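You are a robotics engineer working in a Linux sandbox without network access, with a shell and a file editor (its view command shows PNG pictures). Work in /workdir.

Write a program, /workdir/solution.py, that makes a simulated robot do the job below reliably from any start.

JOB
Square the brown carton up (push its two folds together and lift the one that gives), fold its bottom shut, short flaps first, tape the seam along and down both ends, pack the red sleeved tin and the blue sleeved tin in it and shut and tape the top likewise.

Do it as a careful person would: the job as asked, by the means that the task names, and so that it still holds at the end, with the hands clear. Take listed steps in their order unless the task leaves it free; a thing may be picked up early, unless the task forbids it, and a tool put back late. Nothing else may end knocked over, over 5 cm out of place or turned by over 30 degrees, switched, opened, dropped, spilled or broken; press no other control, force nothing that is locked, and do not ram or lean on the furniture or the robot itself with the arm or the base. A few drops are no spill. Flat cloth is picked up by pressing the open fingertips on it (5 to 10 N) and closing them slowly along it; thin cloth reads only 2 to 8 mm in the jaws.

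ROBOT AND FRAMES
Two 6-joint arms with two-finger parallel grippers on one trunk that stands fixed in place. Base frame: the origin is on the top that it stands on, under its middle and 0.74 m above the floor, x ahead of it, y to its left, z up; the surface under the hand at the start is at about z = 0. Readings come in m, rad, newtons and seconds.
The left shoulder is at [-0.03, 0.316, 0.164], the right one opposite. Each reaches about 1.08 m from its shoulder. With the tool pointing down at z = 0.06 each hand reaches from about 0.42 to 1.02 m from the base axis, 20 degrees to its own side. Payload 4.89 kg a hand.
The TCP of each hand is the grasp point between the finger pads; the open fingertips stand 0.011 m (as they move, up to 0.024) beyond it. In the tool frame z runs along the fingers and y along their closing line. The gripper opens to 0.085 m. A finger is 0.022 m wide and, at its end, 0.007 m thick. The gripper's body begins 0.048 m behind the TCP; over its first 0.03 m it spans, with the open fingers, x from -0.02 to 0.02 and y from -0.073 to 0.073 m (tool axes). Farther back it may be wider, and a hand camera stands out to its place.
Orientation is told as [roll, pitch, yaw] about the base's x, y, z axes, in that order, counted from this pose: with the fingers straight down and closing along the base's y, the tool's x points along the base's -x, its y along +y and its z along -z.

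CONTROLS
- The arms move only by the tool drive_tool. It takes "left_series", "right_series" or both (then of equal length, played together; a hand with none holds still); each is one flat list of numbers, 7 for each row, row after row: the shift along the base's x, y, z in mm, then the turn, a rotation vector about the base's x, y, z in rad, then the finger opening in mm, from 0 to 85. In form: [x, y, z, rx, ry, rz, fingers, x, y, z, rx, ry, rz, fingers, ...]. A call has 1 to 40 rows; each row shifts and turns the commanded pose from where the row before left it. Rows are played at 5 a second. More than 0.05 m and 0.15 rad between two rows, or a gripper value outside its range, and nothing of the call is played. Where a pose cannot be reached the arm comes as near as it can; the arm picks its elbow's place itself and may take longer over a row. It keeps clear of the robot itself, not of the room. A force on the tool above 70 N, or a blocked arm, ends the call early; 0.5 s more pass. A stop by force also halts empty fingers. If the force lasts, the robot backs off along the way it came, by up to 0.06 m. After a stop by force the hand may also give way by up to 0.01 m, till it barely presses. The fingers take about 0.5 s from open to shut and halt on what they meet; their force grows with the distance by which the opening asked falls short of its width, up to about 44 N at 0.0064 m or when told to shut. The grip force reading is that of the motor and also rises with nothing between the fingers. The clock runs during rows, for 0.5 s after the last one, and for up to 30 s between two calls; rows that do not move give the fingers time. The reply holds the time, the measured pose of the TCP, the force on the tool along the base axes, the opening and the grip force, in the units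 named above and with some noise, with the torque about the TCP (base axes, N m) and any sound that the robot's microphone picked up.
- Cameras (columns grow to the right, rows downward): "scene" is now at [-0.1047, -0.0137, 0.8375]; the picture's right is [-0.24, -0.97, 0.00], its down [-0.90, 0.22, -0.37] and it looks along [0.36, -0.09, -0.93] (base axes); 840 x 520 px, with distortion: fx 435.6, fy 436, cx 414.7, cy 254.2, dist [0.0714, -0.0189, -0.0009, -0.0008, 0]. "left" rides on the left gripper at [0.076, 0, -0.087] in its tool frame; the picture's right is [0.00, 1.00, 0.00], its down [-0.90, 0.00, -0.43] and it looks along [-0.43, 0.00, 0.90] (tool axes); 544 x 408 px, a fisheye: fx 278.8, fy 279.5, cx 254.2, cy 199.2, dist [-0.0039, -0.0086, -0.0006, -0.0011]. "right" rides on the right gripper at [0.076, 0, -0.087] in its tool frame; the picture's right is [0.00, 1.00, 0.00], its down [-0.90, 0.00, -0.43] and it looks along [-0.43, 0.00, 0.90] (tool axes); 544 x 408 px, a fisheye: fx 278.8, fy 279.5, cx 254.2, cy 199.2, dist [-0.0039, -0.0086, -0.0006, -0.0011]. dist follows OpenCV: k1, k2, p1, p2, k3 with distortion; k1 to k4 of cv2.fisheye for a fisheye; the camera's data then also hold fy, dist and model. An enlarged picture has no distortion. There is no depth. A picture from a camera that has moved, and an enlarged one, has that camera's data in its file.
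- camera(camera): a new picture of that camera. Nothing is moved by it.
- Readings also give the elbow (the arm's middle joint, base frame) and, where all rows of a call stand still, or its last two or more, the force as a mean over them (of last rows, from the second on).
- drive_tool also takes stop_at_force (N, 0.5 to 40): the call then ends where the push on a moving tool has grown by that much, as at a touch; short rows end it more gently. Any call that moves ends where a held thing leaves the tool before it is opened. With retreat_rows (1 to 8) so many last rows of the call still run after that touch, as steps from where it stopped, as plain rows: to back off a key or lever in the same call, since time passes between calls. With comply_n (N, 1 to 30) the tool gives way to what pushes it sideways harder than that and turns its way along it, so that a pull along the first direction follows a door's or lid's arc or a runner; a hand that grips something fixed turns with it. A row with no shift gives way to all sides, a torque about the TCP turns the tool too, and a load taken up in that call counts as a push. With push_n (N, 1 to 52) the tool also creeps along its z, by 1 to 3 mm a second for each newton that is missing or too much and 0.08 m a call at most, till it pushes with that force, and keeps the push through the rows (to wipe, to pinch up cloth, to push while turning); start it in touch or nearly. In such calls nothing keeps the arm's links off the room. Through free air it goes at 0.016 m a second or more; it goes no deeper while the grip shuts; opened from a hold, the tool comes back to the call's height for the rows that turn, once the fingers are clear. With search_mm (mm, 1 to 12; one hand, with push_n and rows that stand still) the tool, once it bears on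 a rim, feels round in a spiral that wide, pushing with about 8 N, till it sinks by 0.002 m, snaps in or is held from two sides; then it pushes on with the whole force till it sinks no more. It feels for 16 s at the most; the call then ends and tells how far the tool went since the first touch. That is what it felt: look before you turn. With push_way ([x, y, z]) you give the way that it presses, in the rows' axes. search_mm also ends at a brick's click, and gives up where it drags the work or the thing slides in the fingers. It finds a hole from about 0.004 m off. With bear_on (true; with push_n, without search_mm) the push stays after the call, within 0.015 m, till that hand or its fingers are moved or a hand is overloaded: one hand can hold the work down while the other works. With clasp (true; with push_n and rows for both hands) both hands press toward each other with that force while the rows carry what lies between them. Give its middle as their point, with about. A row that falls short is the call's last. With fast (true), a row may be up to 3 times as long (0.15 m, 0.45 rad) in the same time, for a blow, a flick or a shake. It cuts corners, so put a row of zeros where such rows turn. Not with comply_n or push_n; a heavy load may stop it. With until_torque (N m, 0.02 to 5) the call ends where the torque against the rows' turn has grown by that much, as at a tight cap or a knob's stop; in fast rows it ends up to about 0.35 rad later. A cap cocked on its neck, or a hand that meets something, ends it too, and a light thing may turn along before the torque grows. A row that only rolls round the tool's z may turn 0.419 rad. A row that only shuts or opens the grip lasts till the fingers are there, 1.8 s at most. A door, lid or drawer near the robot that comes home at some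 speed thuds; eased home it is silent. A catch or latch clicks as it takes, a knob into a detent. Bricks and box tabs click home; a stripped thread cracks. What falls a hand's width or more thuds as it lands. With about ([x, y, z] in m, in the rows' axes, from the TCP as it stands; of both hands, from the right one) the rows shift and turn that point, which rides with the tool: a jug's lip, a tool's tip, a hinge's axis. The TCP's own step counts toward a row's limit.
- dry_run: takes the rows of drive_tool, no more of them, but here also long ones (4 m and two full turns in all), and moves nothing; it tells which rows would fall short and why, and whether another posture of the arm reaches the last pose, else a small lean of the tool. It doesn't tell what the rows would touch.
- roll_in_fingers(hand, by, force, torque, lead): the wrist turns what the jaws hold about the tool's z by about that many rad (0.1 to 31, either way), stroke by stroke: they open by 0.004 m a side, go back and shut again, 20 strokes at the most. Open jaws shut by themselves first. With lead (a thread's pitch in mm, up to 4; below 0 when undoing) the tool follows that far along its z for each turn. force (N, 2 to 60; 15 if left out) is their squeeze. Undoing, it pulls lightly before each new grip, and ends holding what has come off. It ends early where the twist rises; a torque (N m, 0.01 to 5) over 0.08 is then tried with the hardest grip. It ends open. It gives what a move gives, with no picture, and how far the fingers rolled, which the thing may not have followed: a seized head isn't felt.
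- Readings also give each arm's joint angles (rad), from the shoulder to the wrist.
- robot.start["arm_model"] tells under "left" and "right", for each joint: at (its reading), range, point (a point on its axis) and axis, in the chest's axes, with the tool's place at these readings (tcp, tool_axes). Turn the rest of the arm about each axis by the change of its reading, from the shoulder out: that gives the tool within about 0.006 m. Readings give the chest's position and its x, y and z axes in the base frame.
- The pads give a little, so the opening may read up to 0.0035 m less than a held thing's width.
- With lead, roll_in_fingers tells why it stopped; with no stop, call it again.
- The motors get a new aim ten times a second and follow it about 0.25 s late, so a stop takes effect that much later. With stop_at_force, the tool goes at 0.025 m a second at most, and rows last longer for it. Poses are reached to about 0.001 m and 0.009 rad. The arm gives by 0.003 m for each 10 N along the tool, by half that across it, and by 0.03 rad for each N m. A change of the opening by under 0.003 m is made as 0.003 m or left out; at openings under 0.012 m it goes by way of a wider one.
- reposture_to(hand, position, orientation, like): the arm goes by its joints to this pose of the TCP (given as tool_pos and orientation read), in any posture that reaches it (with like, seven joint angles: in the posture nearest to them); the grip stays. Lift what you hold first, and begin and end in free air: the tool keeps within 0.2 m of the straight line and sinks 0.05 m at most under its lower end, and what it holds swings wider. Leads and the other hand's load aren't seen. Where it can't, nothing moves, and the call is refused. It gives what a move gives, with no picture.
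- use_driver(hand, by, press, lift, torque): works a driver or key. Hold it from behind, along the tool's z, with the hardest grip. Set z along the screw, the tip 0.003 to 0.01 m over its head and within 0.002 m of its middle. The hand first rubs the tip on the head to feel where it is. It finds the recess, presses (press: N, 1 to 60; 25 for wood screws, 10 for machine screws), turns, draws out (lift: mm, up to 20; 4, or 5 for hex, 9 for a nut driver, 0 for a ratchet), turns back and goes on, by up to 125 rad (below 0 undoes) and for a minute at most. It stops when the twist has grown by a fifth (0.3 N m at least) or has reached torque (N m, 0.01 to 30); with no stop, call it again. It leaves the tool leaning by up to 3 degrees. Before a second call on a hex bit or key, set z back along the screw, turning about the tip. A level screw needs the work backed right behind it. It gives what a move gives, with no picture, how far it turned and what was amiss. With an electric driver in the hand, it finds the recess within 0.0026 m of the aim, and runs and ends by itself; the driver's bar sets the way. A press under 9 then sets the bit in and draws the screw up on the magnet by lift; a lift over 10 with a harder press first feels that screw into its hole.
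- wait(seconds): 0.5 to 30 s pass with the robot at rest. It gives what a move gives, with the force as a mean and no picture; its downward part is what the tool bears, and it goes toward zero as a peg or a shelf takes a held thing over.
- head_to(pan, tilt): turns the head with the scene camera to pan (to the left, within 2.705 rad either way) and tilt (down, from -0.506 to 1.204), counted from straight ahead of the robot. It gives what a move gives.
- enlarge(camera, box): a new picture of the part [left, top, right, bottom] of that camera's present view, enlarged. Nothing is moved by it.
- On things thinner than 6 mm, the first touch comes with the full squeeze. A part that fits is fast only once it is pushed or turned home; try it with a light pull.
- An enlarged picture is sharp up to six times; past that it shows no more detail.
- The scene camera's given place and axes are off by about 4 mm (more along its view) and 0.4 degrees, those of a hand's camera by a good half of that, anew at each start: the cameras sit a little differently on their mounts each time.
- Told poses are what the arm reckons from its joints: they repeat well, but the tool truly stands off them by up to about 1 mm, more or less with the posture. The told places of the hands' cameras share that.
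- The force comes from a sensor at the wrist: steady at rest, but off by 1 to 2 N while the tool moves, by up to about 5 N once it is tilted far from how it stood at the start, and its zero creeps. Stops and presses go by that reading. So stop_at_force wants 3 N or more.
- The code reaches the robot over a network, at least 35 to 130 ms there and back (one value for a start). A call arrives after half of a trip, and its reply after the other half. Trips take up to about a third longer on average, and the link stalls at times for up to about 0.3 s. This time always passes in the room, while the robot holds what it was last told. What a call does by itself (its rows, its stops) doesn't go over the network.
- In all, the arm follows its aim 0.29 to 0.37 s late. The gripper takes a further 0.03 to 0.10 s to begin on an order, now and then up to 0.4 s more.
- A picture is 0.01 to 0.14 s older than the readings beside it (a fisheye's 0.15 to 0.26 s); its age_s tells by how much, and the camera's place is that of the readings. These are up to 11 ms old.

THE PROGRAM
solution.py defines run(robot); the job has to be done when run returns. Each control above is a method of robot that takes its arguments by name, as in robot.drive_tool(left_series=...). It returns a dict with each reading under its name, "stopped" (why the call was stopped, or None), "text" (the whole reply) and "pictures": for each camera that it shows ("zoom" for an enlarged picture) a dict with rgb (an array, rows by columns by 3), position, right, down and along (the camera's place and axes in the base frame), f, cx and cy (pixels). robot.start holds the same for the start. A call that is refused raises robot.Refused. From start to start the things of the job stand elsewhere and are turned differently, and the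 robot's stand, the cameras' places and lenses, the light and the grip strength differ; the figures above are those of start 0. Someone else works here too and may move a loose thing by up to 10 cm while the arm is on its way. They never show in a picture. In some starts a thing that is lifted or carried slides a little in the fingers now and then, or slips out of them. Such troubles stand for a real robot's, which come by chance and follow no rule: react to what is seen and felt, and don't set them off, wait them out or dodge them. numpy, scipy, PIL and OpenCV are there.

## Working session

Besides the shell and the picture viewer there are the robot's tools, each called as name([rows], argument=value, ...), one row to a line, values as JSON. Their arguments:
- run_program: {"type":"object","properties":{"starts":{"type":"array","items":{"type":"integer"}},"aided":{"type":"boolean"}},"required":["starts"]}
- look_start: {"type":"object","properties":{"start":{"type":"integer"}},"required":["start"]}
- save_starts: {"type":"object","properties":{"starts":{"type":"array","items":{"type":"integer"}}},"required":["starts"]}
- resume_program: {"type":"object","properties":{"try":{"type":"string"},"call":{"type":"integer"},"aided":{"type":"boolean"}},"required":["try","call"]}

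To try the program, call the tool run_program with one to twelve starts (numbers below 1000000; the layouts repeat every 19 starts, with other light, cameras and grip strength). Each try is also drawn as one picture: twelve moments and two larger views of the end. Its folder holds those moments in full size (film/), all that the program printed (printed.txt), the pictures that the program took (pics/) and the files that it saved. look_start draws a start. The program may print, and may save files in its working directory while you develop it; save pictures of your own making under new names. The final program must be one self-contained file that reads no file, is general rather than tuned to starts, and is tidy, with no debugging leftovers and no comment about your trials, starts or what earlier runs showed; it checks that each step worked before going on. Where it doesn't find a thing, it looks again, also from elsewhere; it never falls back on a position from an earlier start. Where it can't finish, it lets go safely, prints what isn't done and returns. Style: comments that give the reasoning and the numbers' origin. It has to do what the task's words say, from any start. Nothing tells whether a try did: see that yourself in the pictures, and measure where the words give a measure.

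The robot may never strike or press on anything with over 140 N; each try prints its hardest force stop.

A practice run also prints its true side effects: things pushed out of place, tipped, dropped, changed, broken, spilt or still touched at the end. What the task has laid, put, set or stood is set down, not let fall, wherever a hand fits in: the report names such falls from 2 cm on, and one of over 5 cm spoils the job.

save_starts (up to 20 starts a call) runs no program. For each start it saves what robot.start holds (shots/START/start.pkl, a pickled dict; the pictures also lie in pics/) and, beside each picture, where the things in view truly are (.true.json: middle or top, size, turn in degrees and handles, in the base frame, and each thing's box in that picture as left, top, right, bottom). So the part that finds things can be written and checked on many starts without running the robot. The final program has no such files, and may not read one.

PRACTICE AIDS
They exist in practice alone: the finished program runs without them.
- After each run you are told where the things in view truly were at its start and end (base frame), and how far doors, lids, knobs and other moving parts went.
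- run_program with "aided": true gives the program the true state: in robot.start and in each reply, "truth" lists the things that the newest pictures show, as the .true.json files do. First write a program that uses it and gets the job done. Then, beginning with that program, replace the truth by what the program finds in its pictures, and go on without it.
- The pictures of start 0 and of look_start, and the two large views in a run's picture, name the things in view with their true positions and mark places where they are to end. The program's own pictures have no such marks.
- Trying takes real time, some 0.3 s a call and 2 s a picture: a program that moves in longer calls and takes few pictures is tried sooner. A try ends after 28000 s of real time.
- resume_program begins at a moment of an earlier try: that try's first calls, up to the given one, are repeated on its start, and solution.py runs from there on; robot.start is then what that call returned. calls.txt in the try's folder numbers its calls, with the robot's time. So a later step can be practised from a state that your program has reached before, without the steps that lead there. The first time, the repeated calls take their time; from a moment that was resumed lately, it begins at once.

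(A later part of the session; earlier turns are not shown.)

```bash
cd /workdir; ls runs/089_start287/pics | tail -32 | tr '\n' ' '; OMP_NUM_THREADS=1 python /tmp/q10.py; tail -30 runs/089_start287/log.txt | cut -c1-250
```

```text
327_scene.json 327_scene.png 331_scene.json 331_scene.png 332_zoom.json 332_zoom.png 335_scene.json 335_scene.png 339_scene.json 339_scene.png 343_scene.json 343_scene.png 344_zoom.json 344_zoom.png 347_scene.json 347_scene.png 351_scene.json 351_scene.png 355_scene.json 355_scene.png 356_zoom.json 356_zoom.png 359_scene.json 359_scene.png 363_scene.json 363_scene.png 367_scene.json 367_scene.png 368_zoom.json 368_zoom.png 369_scene.json 369_scene.png [ 1.059  0.827  1.726  3.726  1.902 -1.07 ] {'own': 77, 'arms': ('block', 'shoulder', 48, 28)}
base [0.06  0.42  0.064] [0.06  0.42  0.184] 0.06
shoulder [0.027 0.401 0.164] [-0.078  0.343  0.164] 0.06
upper [-0.06   0.352  0.164] [0.084 0.096 0.435] 0.05
elbow [0.19  0.134 0.452] [0.085 0.075 0.452] 0.055
fore [0.21  0.139 0.443] [ 0.313 -0.045  0.127] 0.038
w1 [ 0.331 -0.036  0.126] [ 0.209 -0.105  0.126] 0.04
w2 [ 0.201 -0.105  0.117] [ 0.224 -0.145  0.227] 0.04
w3 [ 0.208 -0.13   0.225] [ 0.3   -0.208  0.178] 0.04
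links [ 0.383 -0.255  0.191] [ 0.334 -0.26   0.104] 0.024
fingers [ 0.411 -0.287  0.157] [ 0.379 -0.29   0.1  ] 0.012
camera [ 0.339 -0.18   0.154] [ 0.365 -0.161  0.138] 0.02
block [ 0.301 -0.257  0.18 ] [ 0.301 -0.257  0.18 ] 0.026
bench [0.776 0.    0.   ] [0.1 2.  2. ]
bench [0.582 0.05  0.128] [0.01  0.21  0.148]
bench [ 0.572 -0.731  0.128] [0.01  0.21  0.148]
bench [0.582 0.049 0.128] [0.01  0.21  0.148]
bench [ 0.573 -0.73   0.128] [0.01  0.21  0.148]
  again blue tin (113 -171 90.9) 0.48 was (113 -171 91.1) true (111 -170 90.0)
  find red tin (150 -929 44.6) 0.48 true (146 -920 45.0)
  again red tin (150 -928 44.3) 0.48 was (150 -928 44.1) true (146 -920 45.0)
  find_box (414 -422 95.4) up0 [0, 0, 0, 0] a90 err(2 -3 0.4) 0.80
321 box:1348/close_up:1263 t=987 enlarge scene
  BOX (412 -420 95.5) up0 [0, 0, 0, 0] a90 err(-1 -2 0.5) rt=0
  rooms [1, 1]
322 begin:641/travel:635 t=995 |l p[392,-284,129] F[2.9,-0.3,1.0] M[0.21,0.26,-0.24] w59.8
323 begin:641/travel:635 t=1001 |r p[426,-559,138] F[0.5,-1.5,-0.7] M[0.26,0.04,0.1] w0.0
324 notice_move:2027/glance:1233 t=1001 camera scene
  find_box (413 -421 92.3) up0 [0, 0, 0, 0] a90 err(0 -2 -2.7) 0.44
325 roll:2299/clasp:2306 t=1004 |l p[394,-287,142] F[3.1,-0.9,0.3] M[0.19,0.19,-0.22] w59.8 |r p[425,-554,133] F[1.2,-1.0,-1.7] M[0.29,0.16,0.16] w0.0 STOP stopped in row 3 (left hand): the arm was blocked; the commanded pose is now the measured 
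  !!TROUBLE ('a move was stopped (stopped in row 3 (left hand): the arm was blocked; the commanded pose is now the measured one)',) stand_upright:2335 roll:2299 clasp:2306 play:646 drive:563
326 open:2087/grip:567 t=1006 |l p[394,-287,142] F[2.8,-1.1,0.1] M[0.18,0.16,-0.19] w76.2
327 open:2087/grip:567 t=1007 |r p[425,-554,133] F[1.2,-1.0,-1.7] M[0.3,0.17,0.15] w16.0
328 notice_move:2027/glance:1233 t=1007 camera scene
  find_box (425 -426 89.5) up0 [0, 0, 0, 0] a90 err(13 -8 -5.5) 0.43
329 let_go:2051/withdraw:597 t=1010 |l p[394,-287,142] F[2.7,-0.8,0.1] M[0.17,0.15,-0.22] w76.2 |r p[425,-554,133] F[1.2,-1.0,-1.8] M[0.31,0.17,0.15] w16.0
330 clear_view:1223/fold_back:654 t=1015 |l p[290,385,502] F[0.9,-1.2,-0.2] M[0.12,0.07,0.12] w76.2
331 clear_view:1223/fold_back:654 t=1020 |r p[272,-387,634] F[-1.0,-0.6,2.0] M[0.23,-0.06,0.06] w16.0
332 look:1237/glance:1233 t=1020 camera scene
  find blue tin (113 -172 91.0) 0.48 true (111 -170 90.0)
  again blue tin (113 -171 91.1) 0.48 was (113 -171 90.9) true (111 -170 90.0)
  find red tin (150 -929 44.6) 0.48 true (146 -920 45.0)
  again red tin (150 -928 44.6) 0.48 was (150 -928 44.3) true (146 -920 45.0)
  find_box (414 -422 95.5) up0 [0, 0, 0, 0] a90 err(1 -4 0.5) 0.80
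333 box:1348/close_up:1263 t=1020 enlarge scene
  BOX (412 -421 95.5) up0 [0, 0, 0, 0] a90 err(-1 -2 0.5) rt=0
  !!TROUBLE ('it did not work in 6 tries',) 
334  t=1020 camera scene
```

View /workdir/runs/089_start287/film.png

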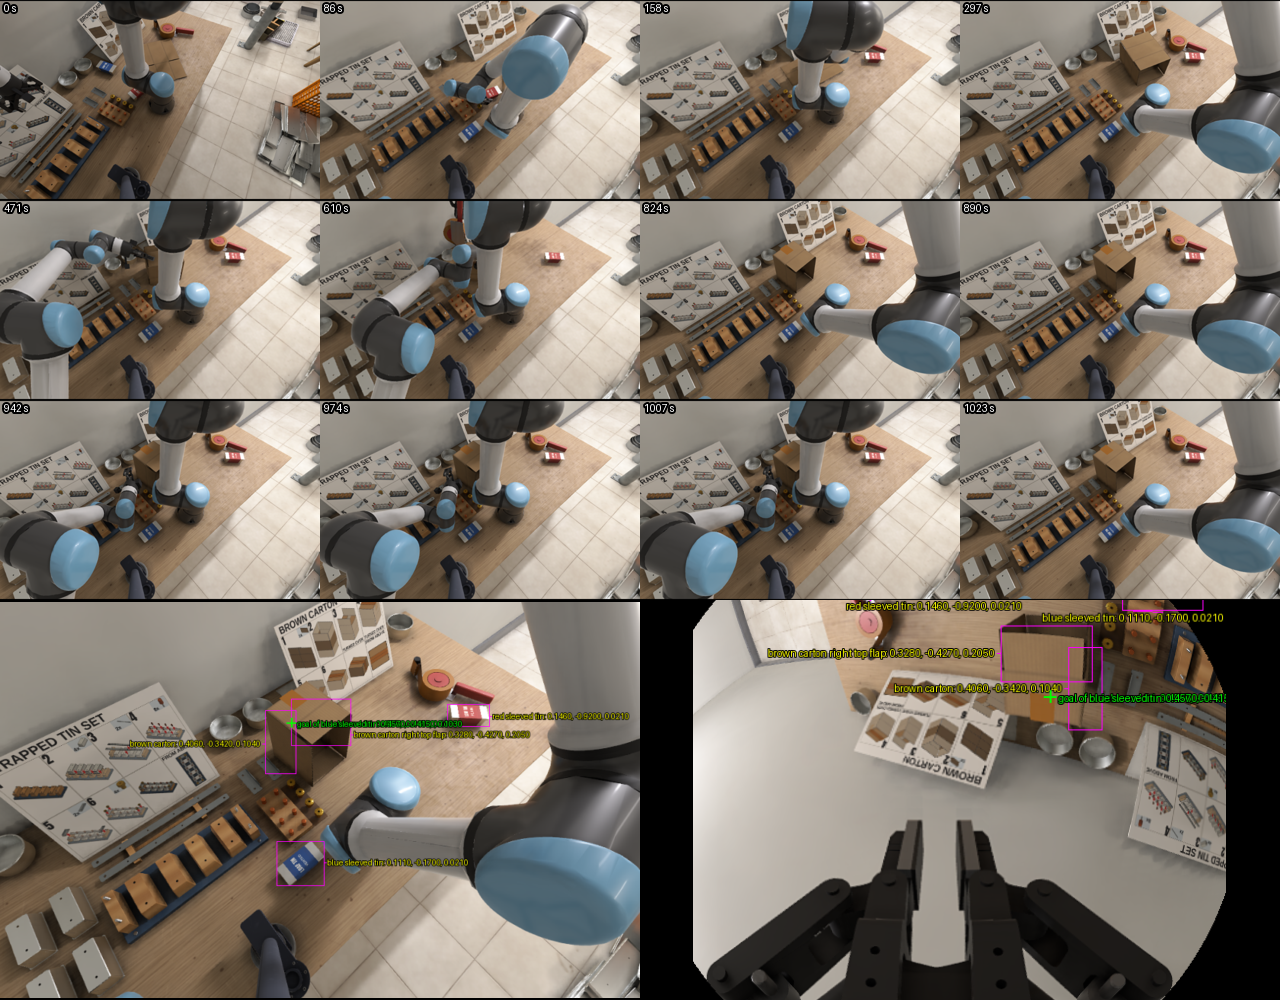

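```bash
cd /workdir; cp -r src /tmp/src_099; cat > /tmp/e1.py <<'EOF'
exec(open('/tmp/ed1.py').read())
sub('b_arm.py','''CLUTTER_HEIGHT = 0.035   # of trays and the like on the bench; moves keep more room over them where they can
''','''CLUTTER_HEIGHT = 0.035   # of trays and the like on the bench; moves keep more room over them where they can
JIG_HEIGHT = 0.075       # of the tallest jigs; the arms' links, which feel no touch, allow for that everywhere
''')
sub('b_arm.py','''        centres = balls[..., :3]
        room = np.hypot(map_value(self.clutter, centres), np.maximum(centres[..., 2] - CLUTTER_HEIGHT, 0))
''','''        centres, is_link = balls[..., :3], balls[..., 3] >= RADII[:LINKS].min()
        room = np.hypot(map_value(self.clutter, centres), np.maximum(centres[..., 2] - np.where(is_link, JIG_HEIGHT, CLUTTER_HEIGHT), 0))
''')
EOF
python /tmp/e1.py; cat dev/kall.sh; nproc; cat > /tmp/q11.py <<'EOF'
import sys; sys.path.insert(0,'/workdir/dev')
from see import *
for r in ('089_start287','088_start249','088_start268'):
    j=job_at(r,2); p=j.plan; t=time.time()
    with p.supposing(without=['carton',*S.TINS]):
        (site,sense),mv=p.turning_site(j.folding_site)
    print(r,'fold',mm(j.folding_site),'was',mm(j.turning_site),j.sense,'now',mm(site),sense,[round(m.room*1000,1) for m in mv],round(time.time()-t))
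EOF
OMP_NUM_THREADS=1 python /tmp/q11.py
```

```text
#!/bin/bash
cd /workdir; L=${@:-0 1 3 4 5 6 7 8 9 10 11 12 13 14 15 16 17 18}
echo $L | tr ' ' '\n' | OMP_NUM_THREADS=1 xargs -P2 -n1 python dev/kmock.py 2>&1 | sort -n | sed 's/np.float64//g' | cut -c1-${W:-400}
2Traceback (most recent call last):
  File "/tmp/q11.py", line 6, in <module>
    (site,sense),mv=p.turning_site(j.folding_site)
                    ~~~~~~~~~~~~~~^^^^^^^^^^^^^^^^
  File "/tmp/SRC.py", line 1635, in turning_site
    return self.best(list(product([site, *places], (1, -1))), moves_of, "to turn the box over", 150)
           ~~~~~~~~~^^^^^^^^^^^^^^^^^^^^^^^^^^^^^^^^^^^^^^^^^^^^^^^^^^^^^^^^^^^^^^^^^^^^^^^^^^^^^^^^
  File "/tmp/SRC.py", line 1541, in best
    raise Trouble(f"no room {what}")
S.Trouble: no room to turn the box over
```

```bash
cd /workdir; cat > /tmp/q11.py <<'EOF'
import sys; sys.path.insert(0,'/workdir/dev')
from see import *
def low(m,j):
    b=m.balls[...,:len(S.BALL_PART),:]; k=(S.BALL_PART<S.LINKS)&(S.BALL_PART>1); b=b[:,k]; c=S.map_value(j.cell.clutter,b[...,:3]); z=np.where(c<0.02,b[...,2]-b[...,3],1); i=np.unravel_index(z.argmin(),z.shape)
    return (m.arm.side[0],round(m.room*1000,1),round(z.min()*1000),int(i[0]),(b[i][:2]*1000).round().astype(int).tolist())
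for r in ('089_start287','088_start249','088_start268'):
  for H in (0.035,0.05,0.06):
    S.JIG_HEIGHT=H
    j=job_at(r,2); p=j.plan; t=time.time()
    try:
      with p.supposing(without=['carton',*S.TINS]):
        (site,sense),mv=p.turning_site(j.folding_site)
      print(r,H,'fold',mm(j.folding_site),'was',mm(j.turning_site),j.sense,'now',mm(site),sense,[low(m,j) for m in mv],round(time.time()-t))
    except S.Trouble as e: print(r,H,e)
EOF
OMP_NUM_THREADS=1 python /tmp/q11.py; python - <<'EOF'
import cv2
a=cv2.imread('/workdir/runs/089_start287/film/11_1023s.png'); print(a.shape)
cv2.imwrite('/workdir/v/a.png',cv2.resize(a[180:460,100:520],None,fx=3,fy=3,interpolation=cv2.INTER_CUBIC))
EOF
```

```text
089_start287 0.035 fold (370 -480 65.0) was (410 -420 5.0) -1 now (410 -420 5.0) -1 [('l', np.float64(20.0), 124, 1, [223, -103]), ('r', np.float64(21.1), 228, 18, [173, -341]), ('l', np.float64(2.0), 65, 1, [334, -50]), ('r', np.float64(2.0), 171, 17, [173, -340]), ('l', np.float64(15.8), 203, 2, [353, -306]), ('r', np.float64(18.9), 236, 1, [520, -527]), ('r', np.float64(10.0), 369, 3, [250, -357])] 4
089_start287 0.05 fold (370 -480 65.0) was (410 -420 5.0) -1 now (410 -420 5.0) -1 [('l', np.float64(20.0), 124, 1, [223, -103]), ('r', np.float64(21.1), 228, 18, [173, -341]), ('l', np.float64(2.0), 65, 1, [334, -50]), ('r', np.float64(2.0), 171, 17, [173, -340]), ('l', np.float64(15.8), 203, 2, [353, -306]), ('r', np.float64(18.9), 236, 1, [520, -527]), ('r', np.float64(10.0), 369, 3, [250, -357])] 4
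089_start287 0.06 fold (370 -480 65.0) was (410 -420 5.0) -1 now (410 -420 5.0) -1 [('l', np.float64(20.0), 124, 1, [223, -103]), ('r', np.float64(21.1), 228, 18, [173, -341]), ('l', np.float64(2.0), 65, 1, [334, -50]), ('r', np.float64(2.0), 171, 17, [173, -340]), ('l', np.float64(15.8), 203, 2, [353, -306]), ('r', np.float64(18.9), 236, 1, [520, -527]), ('r', np.float64(10.0), 369, 3, [250, -357])] 3
088_start249 0.035 fold (370 -480 65.0) was (386 -420 5.0) 1 now (386 -420 5.0) 1 [('l', np.float64(19.3), 138, 1, [459, -206]), ('r', np.float64(19.3), 534, 16, [168, -319]), ('l', np.float64(5.4), 117, 17, [310, -235]), ('r', np.float64(5.4), 534, 2, [168, -319]), ('l', np.float64(20.0), 207, 16, [490, -290]), ('r', np.float64(20.4), 246, 1, [505, -563]), ('r', np.float64(15.0), 369, 2, [257, -343])] 3
088_start249 0.05 fold (370 -480 65.0) was (386 -420 5.0) 1 now (386 -420 5.0) 1 [('l', np.float64(19.3), 138, 1, [459, -206]), ('r', np.float64(19.3), 534, 16, [168, -319]), ('l', np.float64(5.4), 117, 17, [310, -235]), ('r', np.float64(5.4), 534, 2, [168, -319]), ('l', np.float64(20.0), 207, 16, [490, -290]), ('r', np.float64(20.4), 246, 1, [505, -563]), ('r', np.float64(15.0), 369, 2, [257, -343])] 3
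088_start249 0.06 fold (370 -480 65.0) was (386 -420 5.0) 1 now (386 -420 5.0) 1 [('l', np.float64(19.3), 138, 1, [459, -206]), ('r', np.float64(19.3), 534, 16, [168, -319]), ('l', np.float64(5.4), 117, 17, [310, -235]), ('r', np.float64(5.4), 534, 2, [168, -319]), ('l', np.float64(20.0), 207, 16, [490, -290]), ('r', np.float64(20.4), 246, 1, [505, -563]), ('r', np.float64(15.0), 369, 2, [257, -343])] 3
088_start268 0.035 fold (370 -480 65.0) was (386 -420 5.0) 1 now (386 -420 5.0) 1 [('l', np.float64(20.0), 138, 1, [459, -206]), ('r', np.float64(20.4), 114, 0, [174, -342]), ('l', np.float64(6.3), 117, 17, [310, -235]), ('r', np.float64(6.3), 114, 0, [174, -342]), ('l', np.float64(20.0), 207, 16, [490, -290]), ('r', np.float64(20.4), 246, 1, [505, -563]), ('r', np.float64(15.0), 369, 2, [257, -343])] 5
088_start268 0.05 fold (370 -480 65.0) was (386 -420 5.0) 1 now (386 -420 5.0) 1 [('l', np.float64(20.0), 138, 1, [459, -206]), ('r', np.float64(20.4), 114, 0, [174, -342]), ('l', np.float64(6.3), 117, 17, [310, -235]), ('r', np.float64(6.3), 114, 0, [174, -342]), ('l', np.float64(20.0), 207, 16, [490, -290]), ('r', np.float64(20.4), 246, 1, [505, -563]), ('r', np.float64(15.0), 369, 2, [257, -343])] 5
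088_start268 0.06 fold (370 -480 65.0) was (386 -420 5.0) 1 now (386 -420 5.0) 1 [('l', np.float64(20.0), 138, 1, [459, -206]), ('r', np.float64(20.4), 114, 0, [174, -342]), ('l', np.float64(6.3), 117, 17, [310, -235]), ('r', np.float64(6.3), 114, 0, [174, -342]), ('l', np.float64(20.0), 207, 16, [490, -290]), ('r', np.float64(20.4), 246, 1, [505, -563]), ('r', np.float64(15.0), 369, 2, [257, -343])] 5
(400, 640, 3)
```

View /workdir/v/a.png

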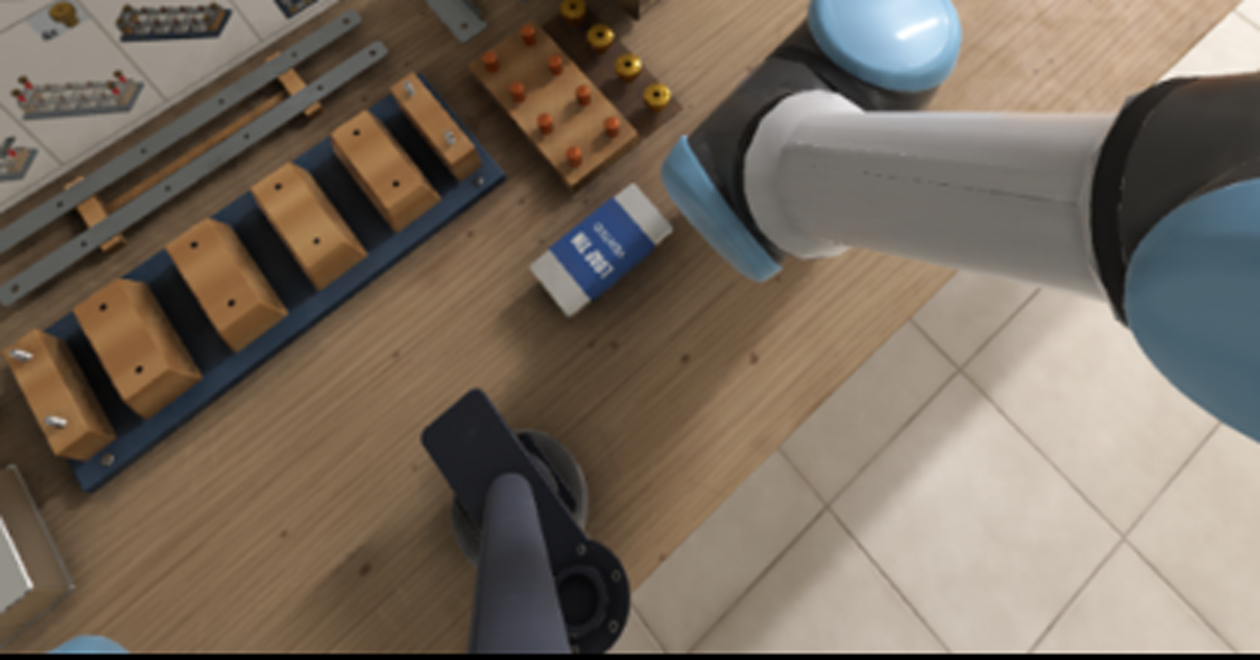

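```bash
cd /workdir; cat > /tmp/q12.py <<'EOF'
import sys; sys.path.insert(0,'/workdir/dev')
from see import *
from itertools import product
r=sys.argv[1]
j=job_at(r,2); p=j.plan; site=j.folding_site
out=[]
with p.supposing(without=['carton',*S.TINS]):
  for x,y,yaw in product((0.374,0.386,0.398,0.41,0.422),(-0.46,-0.44,-0.42,-0.40),(-5,5,15)):
    place=S.on_table(x,y,yaw); fr=p.floor_room(place[None],S.footprint(-0.14,0.14,S.OUTER[1]))[0]
    for sense in (1,-1):
        res=[]
        try:
            first=p.rolling(S.upside_down(place,(-1,)),S.Y,sense,place); res.append(S.least_room(*first))
            second=p.rolling(S.Box(first[0].way,(-1,)),S.Y,sense,place); res.append(S.least_room(*second))
            res.append(S.least_room(*p.rolling(S.upside_down(p.for_taping(site),(-1,)),S.Y,0,place)))
            res.append(p.steering(S.Box(second[0].way,(-1,)),site).room)
        except S.Trouble as e: res.append(-0.001)
        out.append((round(min(res)*1000,1),x,y,yaw,sense,round(fr*1000),[round(float(v)*1000,1) for v in res]))
for o in sorted(out,reverse=True)[:14]: print(r,o)
print([o for o in out if o[1:5]==(0.386,-0.42,5,1)])
EOF
(OMP_NUM_THREADS=1 python /tmp/q12.py 089_start287 > /tmp/o1.txt &  OMP_NUM_THREADS=1 python /tmp/q12.py 088_start249 > /tmp/o2.txt; wait); cat /tmp/o1.txt /tmp/o2.txt | sed 's/np.float64//g'
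```

```text
089_start287 ((7.3), 0.386, -0.42, 5, 1, 11, [18.0, 7.3, 15.0, 10.0])
089_start287 ((5.2), 0.398, -0.42, 5, 1, 16, [15.6, 5.2, 10.8, 10.0])
089_start287 ((5.2), 0.386, -0.44, 5, 1, 12, [11.2, 5.2, 11.2, 11.2])
089_start287 ((5.2), 0.374, -0.42, 5, 1, 11, [11.2, 5.2, 11.2, 10.0])
089_start287 ((5.0), 0.422, -0.42, -5, -1, 5, [5.0, 5.0, 5.0, 5.0])
089_start287 ((2.7), 0.41, -0.44, 15, 1, 23, [10.9, 2.7, 20.0, 15.0])
089_start287 ((0.9), 0.374, -0.44, 5, 1, 12, [6.2, 0.9, 14.6, 15.5])
089_start287 ((0.4), 0.398, -0.44, 5, 1, 10, [10.0, 0.4, 11.0, 11.0])
089_start287 ((0.4), 0.386, -0.42, -5, -1, 0, [5.0, 0.4, 5.0, 5.0])
089_start287 ((0.2), 0.422, -0.42, 5, 1, 15, [20.0, 0.2, 9.2, 10.0])
089_start287 ((0.2), 0.422, -0.42, -5, 1, 5, [5.0, 0.2, 5.0, 5.0])
089_start287 ((0.2), 0.41, -0.42, -5, 1, 5, [5.0, 0.2, 5.0, 5.0])
089_start287 ((0.2), 0.398, -0.42, -5, 1, 5, [5.0, 0.2, 5.0, 5.0])
089_start287 ((0.2), 0.398, -0.42, -5, -1, 5, [5.0, 0.2, 5.0, 5.0])
[((7.3), 0.386, -0.42, 5, 1, 11, [18.0, 7.3, 15.0, 10.0])]
088_start249 ((5.4), 0.386, -0.42, 5, 1, 20, [19.3, 5.4, 20.0, 15.0])
088_start249 ((5.2), 0.374, -0.42, 5, 1, 20, [16.2, 5.2, 19.1, 15.0])
088_start249 ((5.0), 0.422, -0.4, 5, -1, 5, [5.0, 5.0, 5.0, 5.0])
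088_start249 ((5.0), 0.422, -0.42, -5, -1, 0, [5.0, 5.0, 5.0, 5.0])
088_start249 ((5.0), 0.41, -0.42, 15, 1, 11, [10.0, 5.2, 10.0, 5.0])
088_start249 ((5.0), 0.398, -0.42, 15, 1, 10, [7.1, 5.0, 7.1, 5.0])
088_start249 ((3.9), 0.386, -0.44, 5, 1, 5, [5.1, 3.9, 5.1, 5.1])
088_start249 ((2.8), 0.422, -0.42, 15, 1, 5, [12.3, 2.8, 10.0, 5.0])
088_start249 ((2.1), 0.398, -0.42, 5, 1, 20, [14.2, 2.1, 17.8, 15.0])
088_start249 ((1.6), 0.41, -0.44, 15, 1, 16, [10.9, 1.6, 16.4, 13.8])
088_start249 ((0.9), 0.374, -0.44, 5, 1, 6, [5.8, 0.9, 5.8, 6.9])
088_start249 ((0.4), 0.386, -0.42, -5, -1, 0, [5.0, 0.4, 5.0, 5.0])
088_start249 ((0.2), 0.422, -0.4, 5, 1, 5, [5.0, 0.2, 5.0, 5.0])
088_start249 ((0.2), 0.422, -0.42, 5, 1, 5, [21.4, 0.2, 9.2, 15.0])
[((5.4), 0.386, -0.42, 5, 1, 20, [19.3, 5.4, 20.0, 15.0])]
```

```bash
cd /workdir; cat > /tmp/e1.py <<'EOF'
exec(open('/tmp/ed1.py').read())
sub('e_job.py','footprint(-0.14, 0.14, OUTER[1])) > 0.015]','footprint(-0.14, 0.14, OUTER[1])) > 0.005]')
EOF
python /tmp/e1.py; sed -i 's/for H in (0.035,0.05,0.06)/for H in (0.075,)/' /tmp/q11.py; OMP_NUM_THREADS=1 python /tmp/q11.py | sed 's/np.float64//g'; time W=330 sh dev/kall.sh 0 1 2 3 4 5 6 7 8 9 10 11 12 13 14 15 16 17 18
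```

```text
089_start287 0.075 fold (370 -480 65.0) was (410 -420 5.0) -1 now (386 -420 5.0) 1 [('l', (18.0), 138, 1, [459, -206]), ('r', (22.1), 114, 0, [174, -342]), ('l', (7.3), 117, 17, [310, -235]), ('r', (7.3), 191, 16, [487, -634]), ('l', (15.0), 207, 16, [490, -290]), ('r', (20.4), 246, 1, [505, -563]), ('r', (10.0), 369, 2, [257, -343])] 7
088_start249 0.075 fold (370 -480 65.0) was (386 -420 5.0) 1 now (386 -420 5.0) 1 [('l', (19.3), 138, 1, [459, -206]), ('r', (19.3), 534, 16, [168, -319]), ('l', (5.4), 117, 17, [310, -235]), ('r', (5.4), 534, 2, [168, -319]), ('l', (20.0), 207, 16, [490, -290]), ('r', (20.4), 246, 1, [505, -563]), ('r', (15.0), 369, 2, [257, -343])] 6
088_start268 0.075 fold (370 -480 65.0) was (386 -420 5.0) 1 now (386 -420 5.0) 1 [('l', (20.0), 138, 1, [459, -206]), ('r', (20.4), 114, 0, [174, -342]), ('l', (6.3), 117, 17, [310, -235]), ('r', (6.3), 114, 0, [174, -342]), ('l', (20.0), 207, 16, [490, -290]), ('r', (20.4), 246, 1, [505, -563]), ('r', (15.0), 369, 2, [257, -343])] 7
0  OK sim 870 cpu 31 n21   W[0.3,-0.02,45.0] S[0.28,-0.06,-83.0,-0.06] T[0.31,-0.04,25.0]+1 12s ['gunway49', 'gunway50']  
1  OK sim 824 cpu 22 n20   W[0.29,-0.0,45.0] S[0.3,0.14,-100.0,0.06] T[0.29,-0.0,45.0]+1 7s ['gunway20']  
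2  OK sim 1102 cpu 67 n25 {'steer': 4}  W[0.37,-0.48,65.0] S[0.36,-0.51,-96.0,-0.61] T[0.39,-0.42,5.0]+1 32s ['gunway20', 'peek-1r'] {'it bottom up': 4, 'the box over': 6, 's long flaps': 6} [('tape the top', ['tape', 'fold_back'], (-0.018, 'links-Ofingers', 'left'))]
3  OK sim 862 cpu 29 n20   W[0.29,-0.0,45.0] S[0.3,-0.02,-83.0,-0.02] T[0.29,-0.0,45.0]+1 13s ['gunway35', 'gunway36']  
4  OK sim 878 cpu 29 n21   W[0.34,-0.07,45.0] S[0.33,-0.1,-90.0,-0.1] T[0.31,-0.08,5.0]+1 11s ['gunway51']  
5  OK sim 930 cpu 33 n22   W[0.34,-0.07,45.0] S[0.28,-0.08,-83.0,-0.08] T[0.33,-0.08,25.0]+1 8s ['gunway47', 'gunway52']  
6  OK sim 915 cpu 43 n21   W[0.32,-0.12,55.0] S[0.3,-0.11,-86.0,-0.11] T[0.33,-0.12,25.0]+1 20s ['gunway40', 'peek-1l'] {'e the carton': 5} 
7  OK sim 869 cpu 28 n21   W[0.34,-0.07,45.0] S[0.33,-0.1,-90.0,-0.1] T[0.33,-0.08,25.0]+1 11s ['gunway30']  
8  OK sim 863 cpu 28 n21   W[0.34,-0.07,45.0] S[0.33,-0.1,-90.0,-0.1] T[0.33,-0.08,25.0]+1 11s ['gunway30', 'gunway29']  
9  OK sim 828 cpu 29 n20   W[0.29,-0.0,45.0] S[0.3,-0.02,-83.0,-0.02] T[0.29,-0.0,45.0]+1 13s ['gunway29', 'gunway30']  
10  OK sim 844 cpu 23 n20   W[0.29,-0.0,45.0] S[0.3,0.08,-90.0,0.0] T[0.29,-0.0,45.0]+1 9s ['gunway35', 'gunway34']  
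11  OK sim 875 cpu 30 n21   W[0.34,-0.07,45.0] S[0.33,-0.1,-90.0,-0.1] T[0.33,-0.08,25.0]+1 11s ['gunway35']  
12  OK sim 859 cpu 31 n20   W[0.29,-0.0,45.0] S[0.3,-0.02,-83.0,-0.02] T[0.29,-0.0,45.0]+1 14s ['gunway36', 'gunway37']  
13  OK sim 922 cpu 39 n23   W[0.3,-0.02,45.0] S[0.23,-0.04,-76.0,-0.08] T[0.28,-0.08,25.0]-1 13s ['gunway55', 'gunway24', 'gunway19']  
14  OK sim 925 cpu 41 n23   W[0.3,-0.02,45.0] S[0.26,-0.02,-83.0,-0.06] T[0.23,-0.08,25.0]+1 16s ['gunway51', 'gunway21', 'gunway19']  
15  OK sim 859 cpu 31 n20   W[0.29,-0.0,45.0] S[0.3,-0.02,-83.0,-0.02] T[0.29,-0.0,45.0]+1 14s ['gunway34']  
16  OK sim 847 cpu 29 n20   W[0.29,-0.0,45.0] S[0.3,-0.02,-83.0,-0.02] T[0.29,-0.0,45.0]+1 13s ['gunway26']  
17  OK sim 854 cpu 27 n20   W[0.29,-0.0,45.0] S[0.3,-0.02,-83.0,-0.02] T[0.29,-0.0,45.0]+1 11s ['gunway33', 'gunway34']  
18  OK sim 907 cpu 27 n22   W[0.29,-0.0,45.0] S[0.23,-0.04,-76.0,-0.08] T[0.28,-0.04,25.0]+1 11s ['gunway22', 'gunway24']  
real	5m16.388s
user	10m17.259s
sys	0m4.164s
```

```bash
cd /workdir; sed -n 1,290p src/d_see.py
```

```text
# ---------------------------------------------------------------------------------------- pictures

# Colours are handled as logarithms of red, green and blue. Differences of these do not change with
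# the light's strength or cast. Each vector below weighs them into one quality.
LIGHT = np.array([1, 1, 1]) / 3
RED = np.array([1, -1.7, 0.7])      # about 1 more on sleeve and gun than on wood, card or tape
BLUE = np.array([-1, 0, 1])         # about 1.5 more on the blue sleeve, 0.5 more on anything grey
CONTRAST = np.array([LIGHT, [3, -3, 0], [0, -3, 3]])   # hue counts thrice, as it varies little in wood


class Picture:
    """A camera's picture. The balls `hiding` mask the robot's own parts; `mount` is the camera's true pose in its told one."""

    def __init__(self, data, hiding, mount=np.eye(4)):
        camera = pose(data["position"], np.column_stack([data["right"], data["down"], data["along"]])) @ mount
        self.position, self.rotation = camera[:3, 3], camera[:3, :3]
        self.focal, self.centre = np.array([data["f"], data.get("fy", data["f"])]), np.array([data["cx"], data["cy"]])
        self.model, self.distortion = data.get("model"), data.get("dist")
        self.image = np.dstack([np.log(data["rgb"].astype(np.float32) + 8), np.ones(data["rgb"].shape[:2], np.float32)])
        self.blurred = {}
        self.hide(hiding)

    def project(self, points):
        x, y, z = np.moveaxis(((points - self.position) @ self.rotation).astype(np.float32), -1, 0)
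        if self.model == "fisheye":
            radius = np.hypot(x, y) + 1e-9
            angle = np.arctan2(radius, z)
            scale = angle * np.polyval([*self.distortion[3::-1], 1], angle ** 2) / radius
            x, y = x * scale, y * scale
        else:
            x, y = (np.clip(v / np.maximum(z, 0.01), -1.5, 1.5) for v in (x, y))
            if self.model:
                k1, k2, p1, p2, k3 = map(float, self.distortion)
                square = x * x + y * y
                scale = 1 + square * (k1 + square * (k2 + square * k3))
                x, y = (x * scale + 2 * p1 * x * y + p2 * (square + 2 * x * x),
                        y * scale + 2 * p2 * x * y + p1 * (square + 2 * y * y))
        return (np.stack([x, y], -1) * self.focal + self.centre).astype(np.float32)

    def hide(self, balls):
        """Mark what lies behind these balls as not seen."""
        seen = self.image[..., 3].copy()
        for *centre, radius in balls:
            sight = centre - self.position
            if sight @ self.rotation[:, 2] > radius:
                across = axes(sight, self.rotation[:, 0])
                rim = [centre + radius * across @ [cos(angle), sin(angle), 0] for angle in range(0, 360, 30)]
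                cv2.fillConvexPoly(seen, np.rint(self.project(np.array(rim))).astype(np.int32), 0)
        self.image, self.blurred = np.dstack([self.image[..., :3], seen]), {}

    def sample(self, points, blur):
        """The colours at these points, smoothed over `blur` metres there, and how far each is seen (0 to 1)."""
        pixels = self.project(points).reshape(-1, 2)
        sigma = max(0.5, round(2 * blur * self.focal[0] / norm(points.reshape(-1, 3)[0] - self.position)) / 2)
        if sigma not in self.blurred:
            self.blurred[sigma] = cv2.GaussianBlur(self.image, (0, 0), sigma)
        rows = np.resize(pixels, (len(pixels) // 1000 + 1, 1000, 2))   # remap takes no very long rows
        values = cv2.remap(self.blurred[sigma], rows, None, cv2.INTER_LINEAR).reshape(-1, 4)[:len(pixels)]
        values = values.reshape(points.shape[:-1] + (4,))
        return values[..., :3], values[..., 3]


def step_of(colour, strength):
    """An edge with about this much more of a colour on its inside."""
    return lambda inside, on, outside: (inside - outside) @ colour / strength


def any_step(inside, on, outside):
    return norm((inside - outside) @ CONTRAST.T) / 0.3


def dark_line(strength):
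    return lambda inside, on, outside: (np.minimum(inside @ LIGHT, outside @ LIGHT) - on @ LIGHT) / strength


def any_edge(*colours):
    return np.maximum(any_step(*colours), dark_line(0.3)(*colours))


PIECE = 4   # samples to a piece of an edge; they are averaged first, which evens out wood grain and noise
UNSEEN = 0.33   # what a piece out of sight scores: more than a missing one, less than one that is met


def straight(a, b, outward, pieces):
    """An edge from a to b as sample points, and the direction across it."""
    share = ((np.arange(pieces * PIECE) + 0.5) / (pieces * PIECE)).reshape(pieces, PIECE, 1)
    points = np.array(a) * (1 - share) + np.array(b) * share
    return points, outward + 0 * points


def circle(middle, radius, pieces):
    angles = np.linspace(0, 360, pieces * PIECE, endpoint=False).reshape(pieces, PIECE, 1)
    outward = X * cos(angles) + Y * sin(angles)
    return middle + radius * outward, outward


def joined(*edges):
    return tuple(np.concatenate(part) for part in zip(*edges))


class Outline:
    """The edges by which a thing is known, in groups that each have their own look."""

    def __init__(self, *groups, possible=lambda frames: True):
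        self.groups, self.pieces = groups, sum(len(points) for _, (points, _) in groups)
        self.possible = possible   # tells the poses where the thing can be at all

    def score(self, picture, frames, width, groups=None):
        """How well the edges are met (0 to 1) at each of the poses, probing `width` metres to either side."""
        total, count = np.zeros(len(frames)), 0
        for look, (points, outward) in self.groups[:groups]:
            probes = np.stack([points - width * outward, points, points + width * outward])
            for first in range(0, len(frames), 400):
                colours, seen = picture.sample(apply(frames[first:first + 400], probes.reshape(-1, 3)), width / 2)
                strength = np.maximum(look(*np.moveaxis(colours.reshape(-1, *probes.shape).mean(3), 1, 0)), 0)
                is_seen = seen.reshape(-1, *probes.shape[:3]).min((1, 3)) > 0.95
                total[first:first + 400] += np.where(is_seen, strength / (strength + 0.4), UNSEEN).sum(1)
            count += len(points)
        return total / count * self.possible(frames)

    def refine(self, picture, frame, width, reach=(0, 0), plane=np.eye(4)):
        """The best pose near one, moving along a plane, and its score. First all within `reach` (metres, degrees) are tried."""
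        size = max(norm(points[..., :2]).max() for _, (points, _) in self.groups)
        finest = max(0.0015, 1.6 * norm(frame[:3, 3] - picture.position) / picture.focal[0])   # some pixels wide

        def best_of(shifts, turns, probe):
            steps = np.array(list(product(shifts, shifts, turns)))
            frames = plane @ shifted(inverse(plane) @ frame, steps)
            scores = self.score(picture, frames, probe) - 1e-4 * norm(steps / (np.abs(steps).max(0) + 1e-9))
            return frames[scores.argmax()], scores.max(), not steps[scores.argmax()].any()

        frame = best_of(sweep(-reach[0], reach[0], width), sweep(-reach[1], reach[1], np.degrees(width / size)), width)[0]
        for probe in np.geomspace(width, finest / 4, 6):
            for _ in range(6):
                steps = np.array([-0.4, 0, 0.4]) * probe
                frame, score, stays = best_of(steps, np.degrees(steps / size), max(probe, finest))
                if stays:
                    break
        return frame, score

    def search(self, picture, points, pivots, yaws, width, is_credible=None):
        """The best pose, and its score, of all credible ones that have one of the thing's `pivots` at one of the points."""
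        if not len(points):
            return np.eye(4), 0
        frames = np.array([placed(np.array(pivot), 0 * Z, turn(Z, yaw)) for pivot, yaw in product(pivots, yaws)])
        frames = np.repeat(frames[None], len(points), 0)
        frames[..., :3, 3] += points[:, None]
        frames = frames.reshape(-1, 4, 4)
        frames = frames[np.argsort(-self.score(picture, frames, width, groups=1))[:3000]]
        frames, found = frames[np.argsort(-self.score(picture, frames, width))], []
        if is_credible:
            frames = frames[is_credible(picture, frames)]
        while len(frames) and len(found) < 4:
            found.append(self.refine(picture, frames[0], width))
            frames = frames[np.abs(frames - frames[0]).max((1, 2)) > 0.06]
        return max(found, key=lambda result: result[1], default=(np.eye(4), 0))


class TinOutline(Outline):
    """A sleeved tin, standing, or else fallen on its side or its top."""

    def __init__(self, colour):
        super().__init__(*self.edges(colour, *TIN[:2], 2 * TIN[2]))
        self.fallen = Outline(*self.edges(colour, 0.052, 0.022, 0.045))   # it tapers, so both show about this face

    @staticmethod
    def edges(colour, length, width, height, sleeve=0.0355):
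        """Of each side's upper and lower edge, one borders the sleeve's colour, whichever way it is seen."""
        return (
            (step_of(colour, 1), joined(*[straight([s * sleeve, -width, height], [s * sleeve, width, height], s * X, 3) for s in (1, -1)])),
            (step_of(colour, 1), joined(*[straight([-sleeve, s * width, z], [sleeve, s * width, z], s * Y, 3) for s in (1, -1) for z in (0, height)])),
            (any_step, joined(*[straight([s * length, -width, height], [s * length, width, height], s * X, 2) for s in (1, -1)],
                              *[straight([e * sleeve, s * width, height], [e * length, s * width, height], s * Y, 1) for s in (1, -1) for e in (1, -1)])))

    def score(self, *where, **options):
        return np.maximum(super().score(*where, **options), self.fallen.score(*where, **options) - 0.015)   # the less likely


HUB = np.array([0.033, 0.0095, 0.054])
SLIT = np.array([0.052, 0.0875, 0.01])   # the middle of one slit between the flat carton's upper flaps


def gun_outline():
    """The red hub and handle, the roll's rim and the roller's black end."""
    return Outline(
        (step_of(RED, 0.7), circle(HUB, 0.037, 10)),
        (step_of(RED, 0.7), joined(*[straight([-0.148, HANDLE_LINE + s * 0.0105, z], [-0.035, HANDLE_LINE + s * 0.0105, z], s * Y, 4)
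                                     for s in (1, -1) for z in (0.014, 0.044)],
                                   *[straight([x, HANDLE_LINE - 0.007, 0.042], [x, HANDLE_LINE + 0.007, 0.042], s * X, 2)
                                     for x, s in ((-0.153, -1), (-0.025, 1))])),
        (any_step, circle(HUB, 0.053, 10)),
        (step_of(-LIGHT, 0.7), circle(ROLLER * (X + Y) + Z * HUB[2], ROLLER_RADIUS, 4)))


def carton_outline():
    """The flat carton's slits, rim and creases. The slits lie off its middle, which tells the two folds apart."""
    rim, crease, left, right = FLAT_HALF_WIDTH + 0.001, INNER[2], FIXED_FOLD + 0.003, GIVING_FOLD
    return Outline(
        (dark_line(0.4), joined(*[straight([SLIT[0], s * (crease + 0.003), SLIT[2]], [SLIT[0], s * (rim - 0.003), SLIT[2]], X, 3) for s in (1, -1)])),
        (any_step, joined(*[straight([left, s * rim, 0.007], [SLIT[0], s * rim, 0.011], s * Y, 4) for s in (1, -1)],
                          *[straight([SLIT[0], s * rim, 0.013], [right, s * rim, 0.012], s * Y, 5) for s in (1, -1)],
                          straight([left, -rim, 0.007], [left, rim, 0.007], -X, 7), straight([right, -rim, 0.012], [right, rim, 0.012], X, 7))),
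        (dark_line(0.05), joined(*[straight([left, s * crease, 0.008], [right, s * crease, 0.014], Y, 4) for s in (1, -1)])))


def box_outline(box, picture, clutter=None):
    """The box's edges that its own walls and flaps do not hide in a picture. Clutter has edges everywhere, but the box cannot be in it."""
    def possible(frames):
        return clutter is None or map_value(clutter, apply(frames, (OUTER - 0.025) * list(product((1, 0, -1), repeat=3)))).all(-1)

    plates, edges = box.plates()
    points, along = joined(*[straight(a, b, b - a, round(norm(b - a) / 0.035)) for a, b in edges])
    sight = unit(apply(inverse(box.frame), picture.position) - points)
    hidden = np.zeros(len(points), bool)
    for corner, *sides in plates:
        normal = np.cross(*sides)
        distance = (corner - points) @ normal / (sight @ normal + 1e-12)
        shares = (points + distance[..., None] * sight - corner) @ np.transpose([side / (side @ side) for side in sides])
        hidden |= ((distance > 0.008) & (np.abs(shares - 0.5) < 0.495).all(-1)).any(1)
    return Outline((any_edge, (points[~hidden], unit(np.cross(along, sight))[~hidden])), possible=possible)


def fit_box(picture, box, reach=(0, 0), clutter=None):
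    """The box at the best pose within `reach` (metres, degrees) of where it is thought to be, and its score."""
    for width in max(0.006, reach[0] / 14), 0.003:   # what it hides of itself changes as it is moved
        frame, score = box_outline(box, picture, clutter).refine(picture, box.frame, width, reach)
        box, reach = box.but(frame=frame), (0, 0)
    return box, score


def best_fit(picture, shapes, *search):
    return max((fit_box(picture, shape, *search) for shape in shapes), key=lambda result: result[1])


def find_box(picture, shapes, clutter, plain=1):
    """The best of the shapes that the box may have, and its score. Unless one scores `plain` in place, 12 cm around are searched."""
    near = best_fit(picture, shapes, (0.018, 7))
    far = near if near[1] > plain else best_fit(picture, shapes, (0.12, 35), clutter)
    return far if far[1] > near[1] + 0.05 else near


def best_shape(picture, shape_at, expected, angles):
    """The shape at that angle which meets most edges. It takes a whole piece more to overrule what is expected."""
    def merit(angle):
        box = shape_at(angle)
        outline = box_outline(box, picture)
        return (outline.score(picture, box.frame[None], 0.003)[0] - 0.5) * outline.pieces - np.clip(abs(angle - expected) / 12, 0, 1) ** 2

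    return shape_at(max(angles, key=merit))


def fit_shape(picture, box):
    """The box with its walls, and while it stands its upper flaps, at the angles that they show."""
    if not box.upper_end and not box.shut:
        return best_shape(picture, lambda angle: box.but(angle=angle), box.angle, box.angle + sweep(-8, 8, 1))
    if not box.shut:   # it may stand racked, until its short flaps wedge it square
        angles = box.angle + sweep(-12, 12, 2) if max(box.folded[:2]) < 30 else [90]
        box = best_fit(picture, [box.but(angle=angle) for angle in angles])[0]
    for k in (2, 3, 0, 1) if box.upper_end and box.upper_end not in box.flat_ends else ():
        if k > 1 or max(box.folded[2:]) < 30:   # folded long flaps hide the short ones
            box = best_shape(picture, lambda angle: box.but(folded=box.folded[:k] + (angle,) + box.folded[k + 1:]), box.folded[k], range(-15, 79, 3))
    return box


def shows_tape(picture, box, end):
    """Whether tape lies all along an end wall (-1, 1) or the seam (0) of the standing box."""
    if end:
        line = [[end * OUTER[0], 0, box.top() - depth] for depth in sweep(0.008, 0.04, 0.004)]
    else:
        line = [[along, 0, box.top()] for along in sweep(-0.09, 0.09, 0.01)]
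    colours, seen = picture.sample(apply(box.ground(), np.array(line) + np.array([[0 * Y], [0.045 * Y], [-0.045 * Y]])), 0.002)
    bare = (colours[1:].mean(0) - colours[0]) @ BLUE < 0.2   # the card beside it is bluer by about 0.5
    return (bare & (seen.min(0) > 0.95)).mean() <= 0.25


# The leaflets are A3 sheets on stands that lean back. Their frame is at the middle of the lower edge.
LEAFLET_HALF_WIDTH, LEAFLET_LENGTH, LEAFLET_SLOPE = 0.21, 0.297, X * sin(27) + Z * cos(27)


def leaflet_outline():
    foot = Y * LEAFLET_HALF_WIDTH
    return Outline(
        (step_of(LIGHT + BLUE, 0.8), straight(-foot, foot, -X, 8)),
        (step_of(LIGHT + BLUE, 0.8), joined(*[straight(s * foot, s * foot + 0.12 * LEAFLET_SLOPE, s * Y, 3) for s in (1, -1)])))


def leaflet_block(place):
    """The sheet with 2 cm behind it."""
    return place @ pose(0 * Z, axes(LEAFLET_SLOPE, X)) @ pose([0.01, 0, LEAFLET_LENGTH / 2]), np.array([0.01, LEAFLET_HALF_WIDTH, LEAFLET_LENGTH / 2])
```

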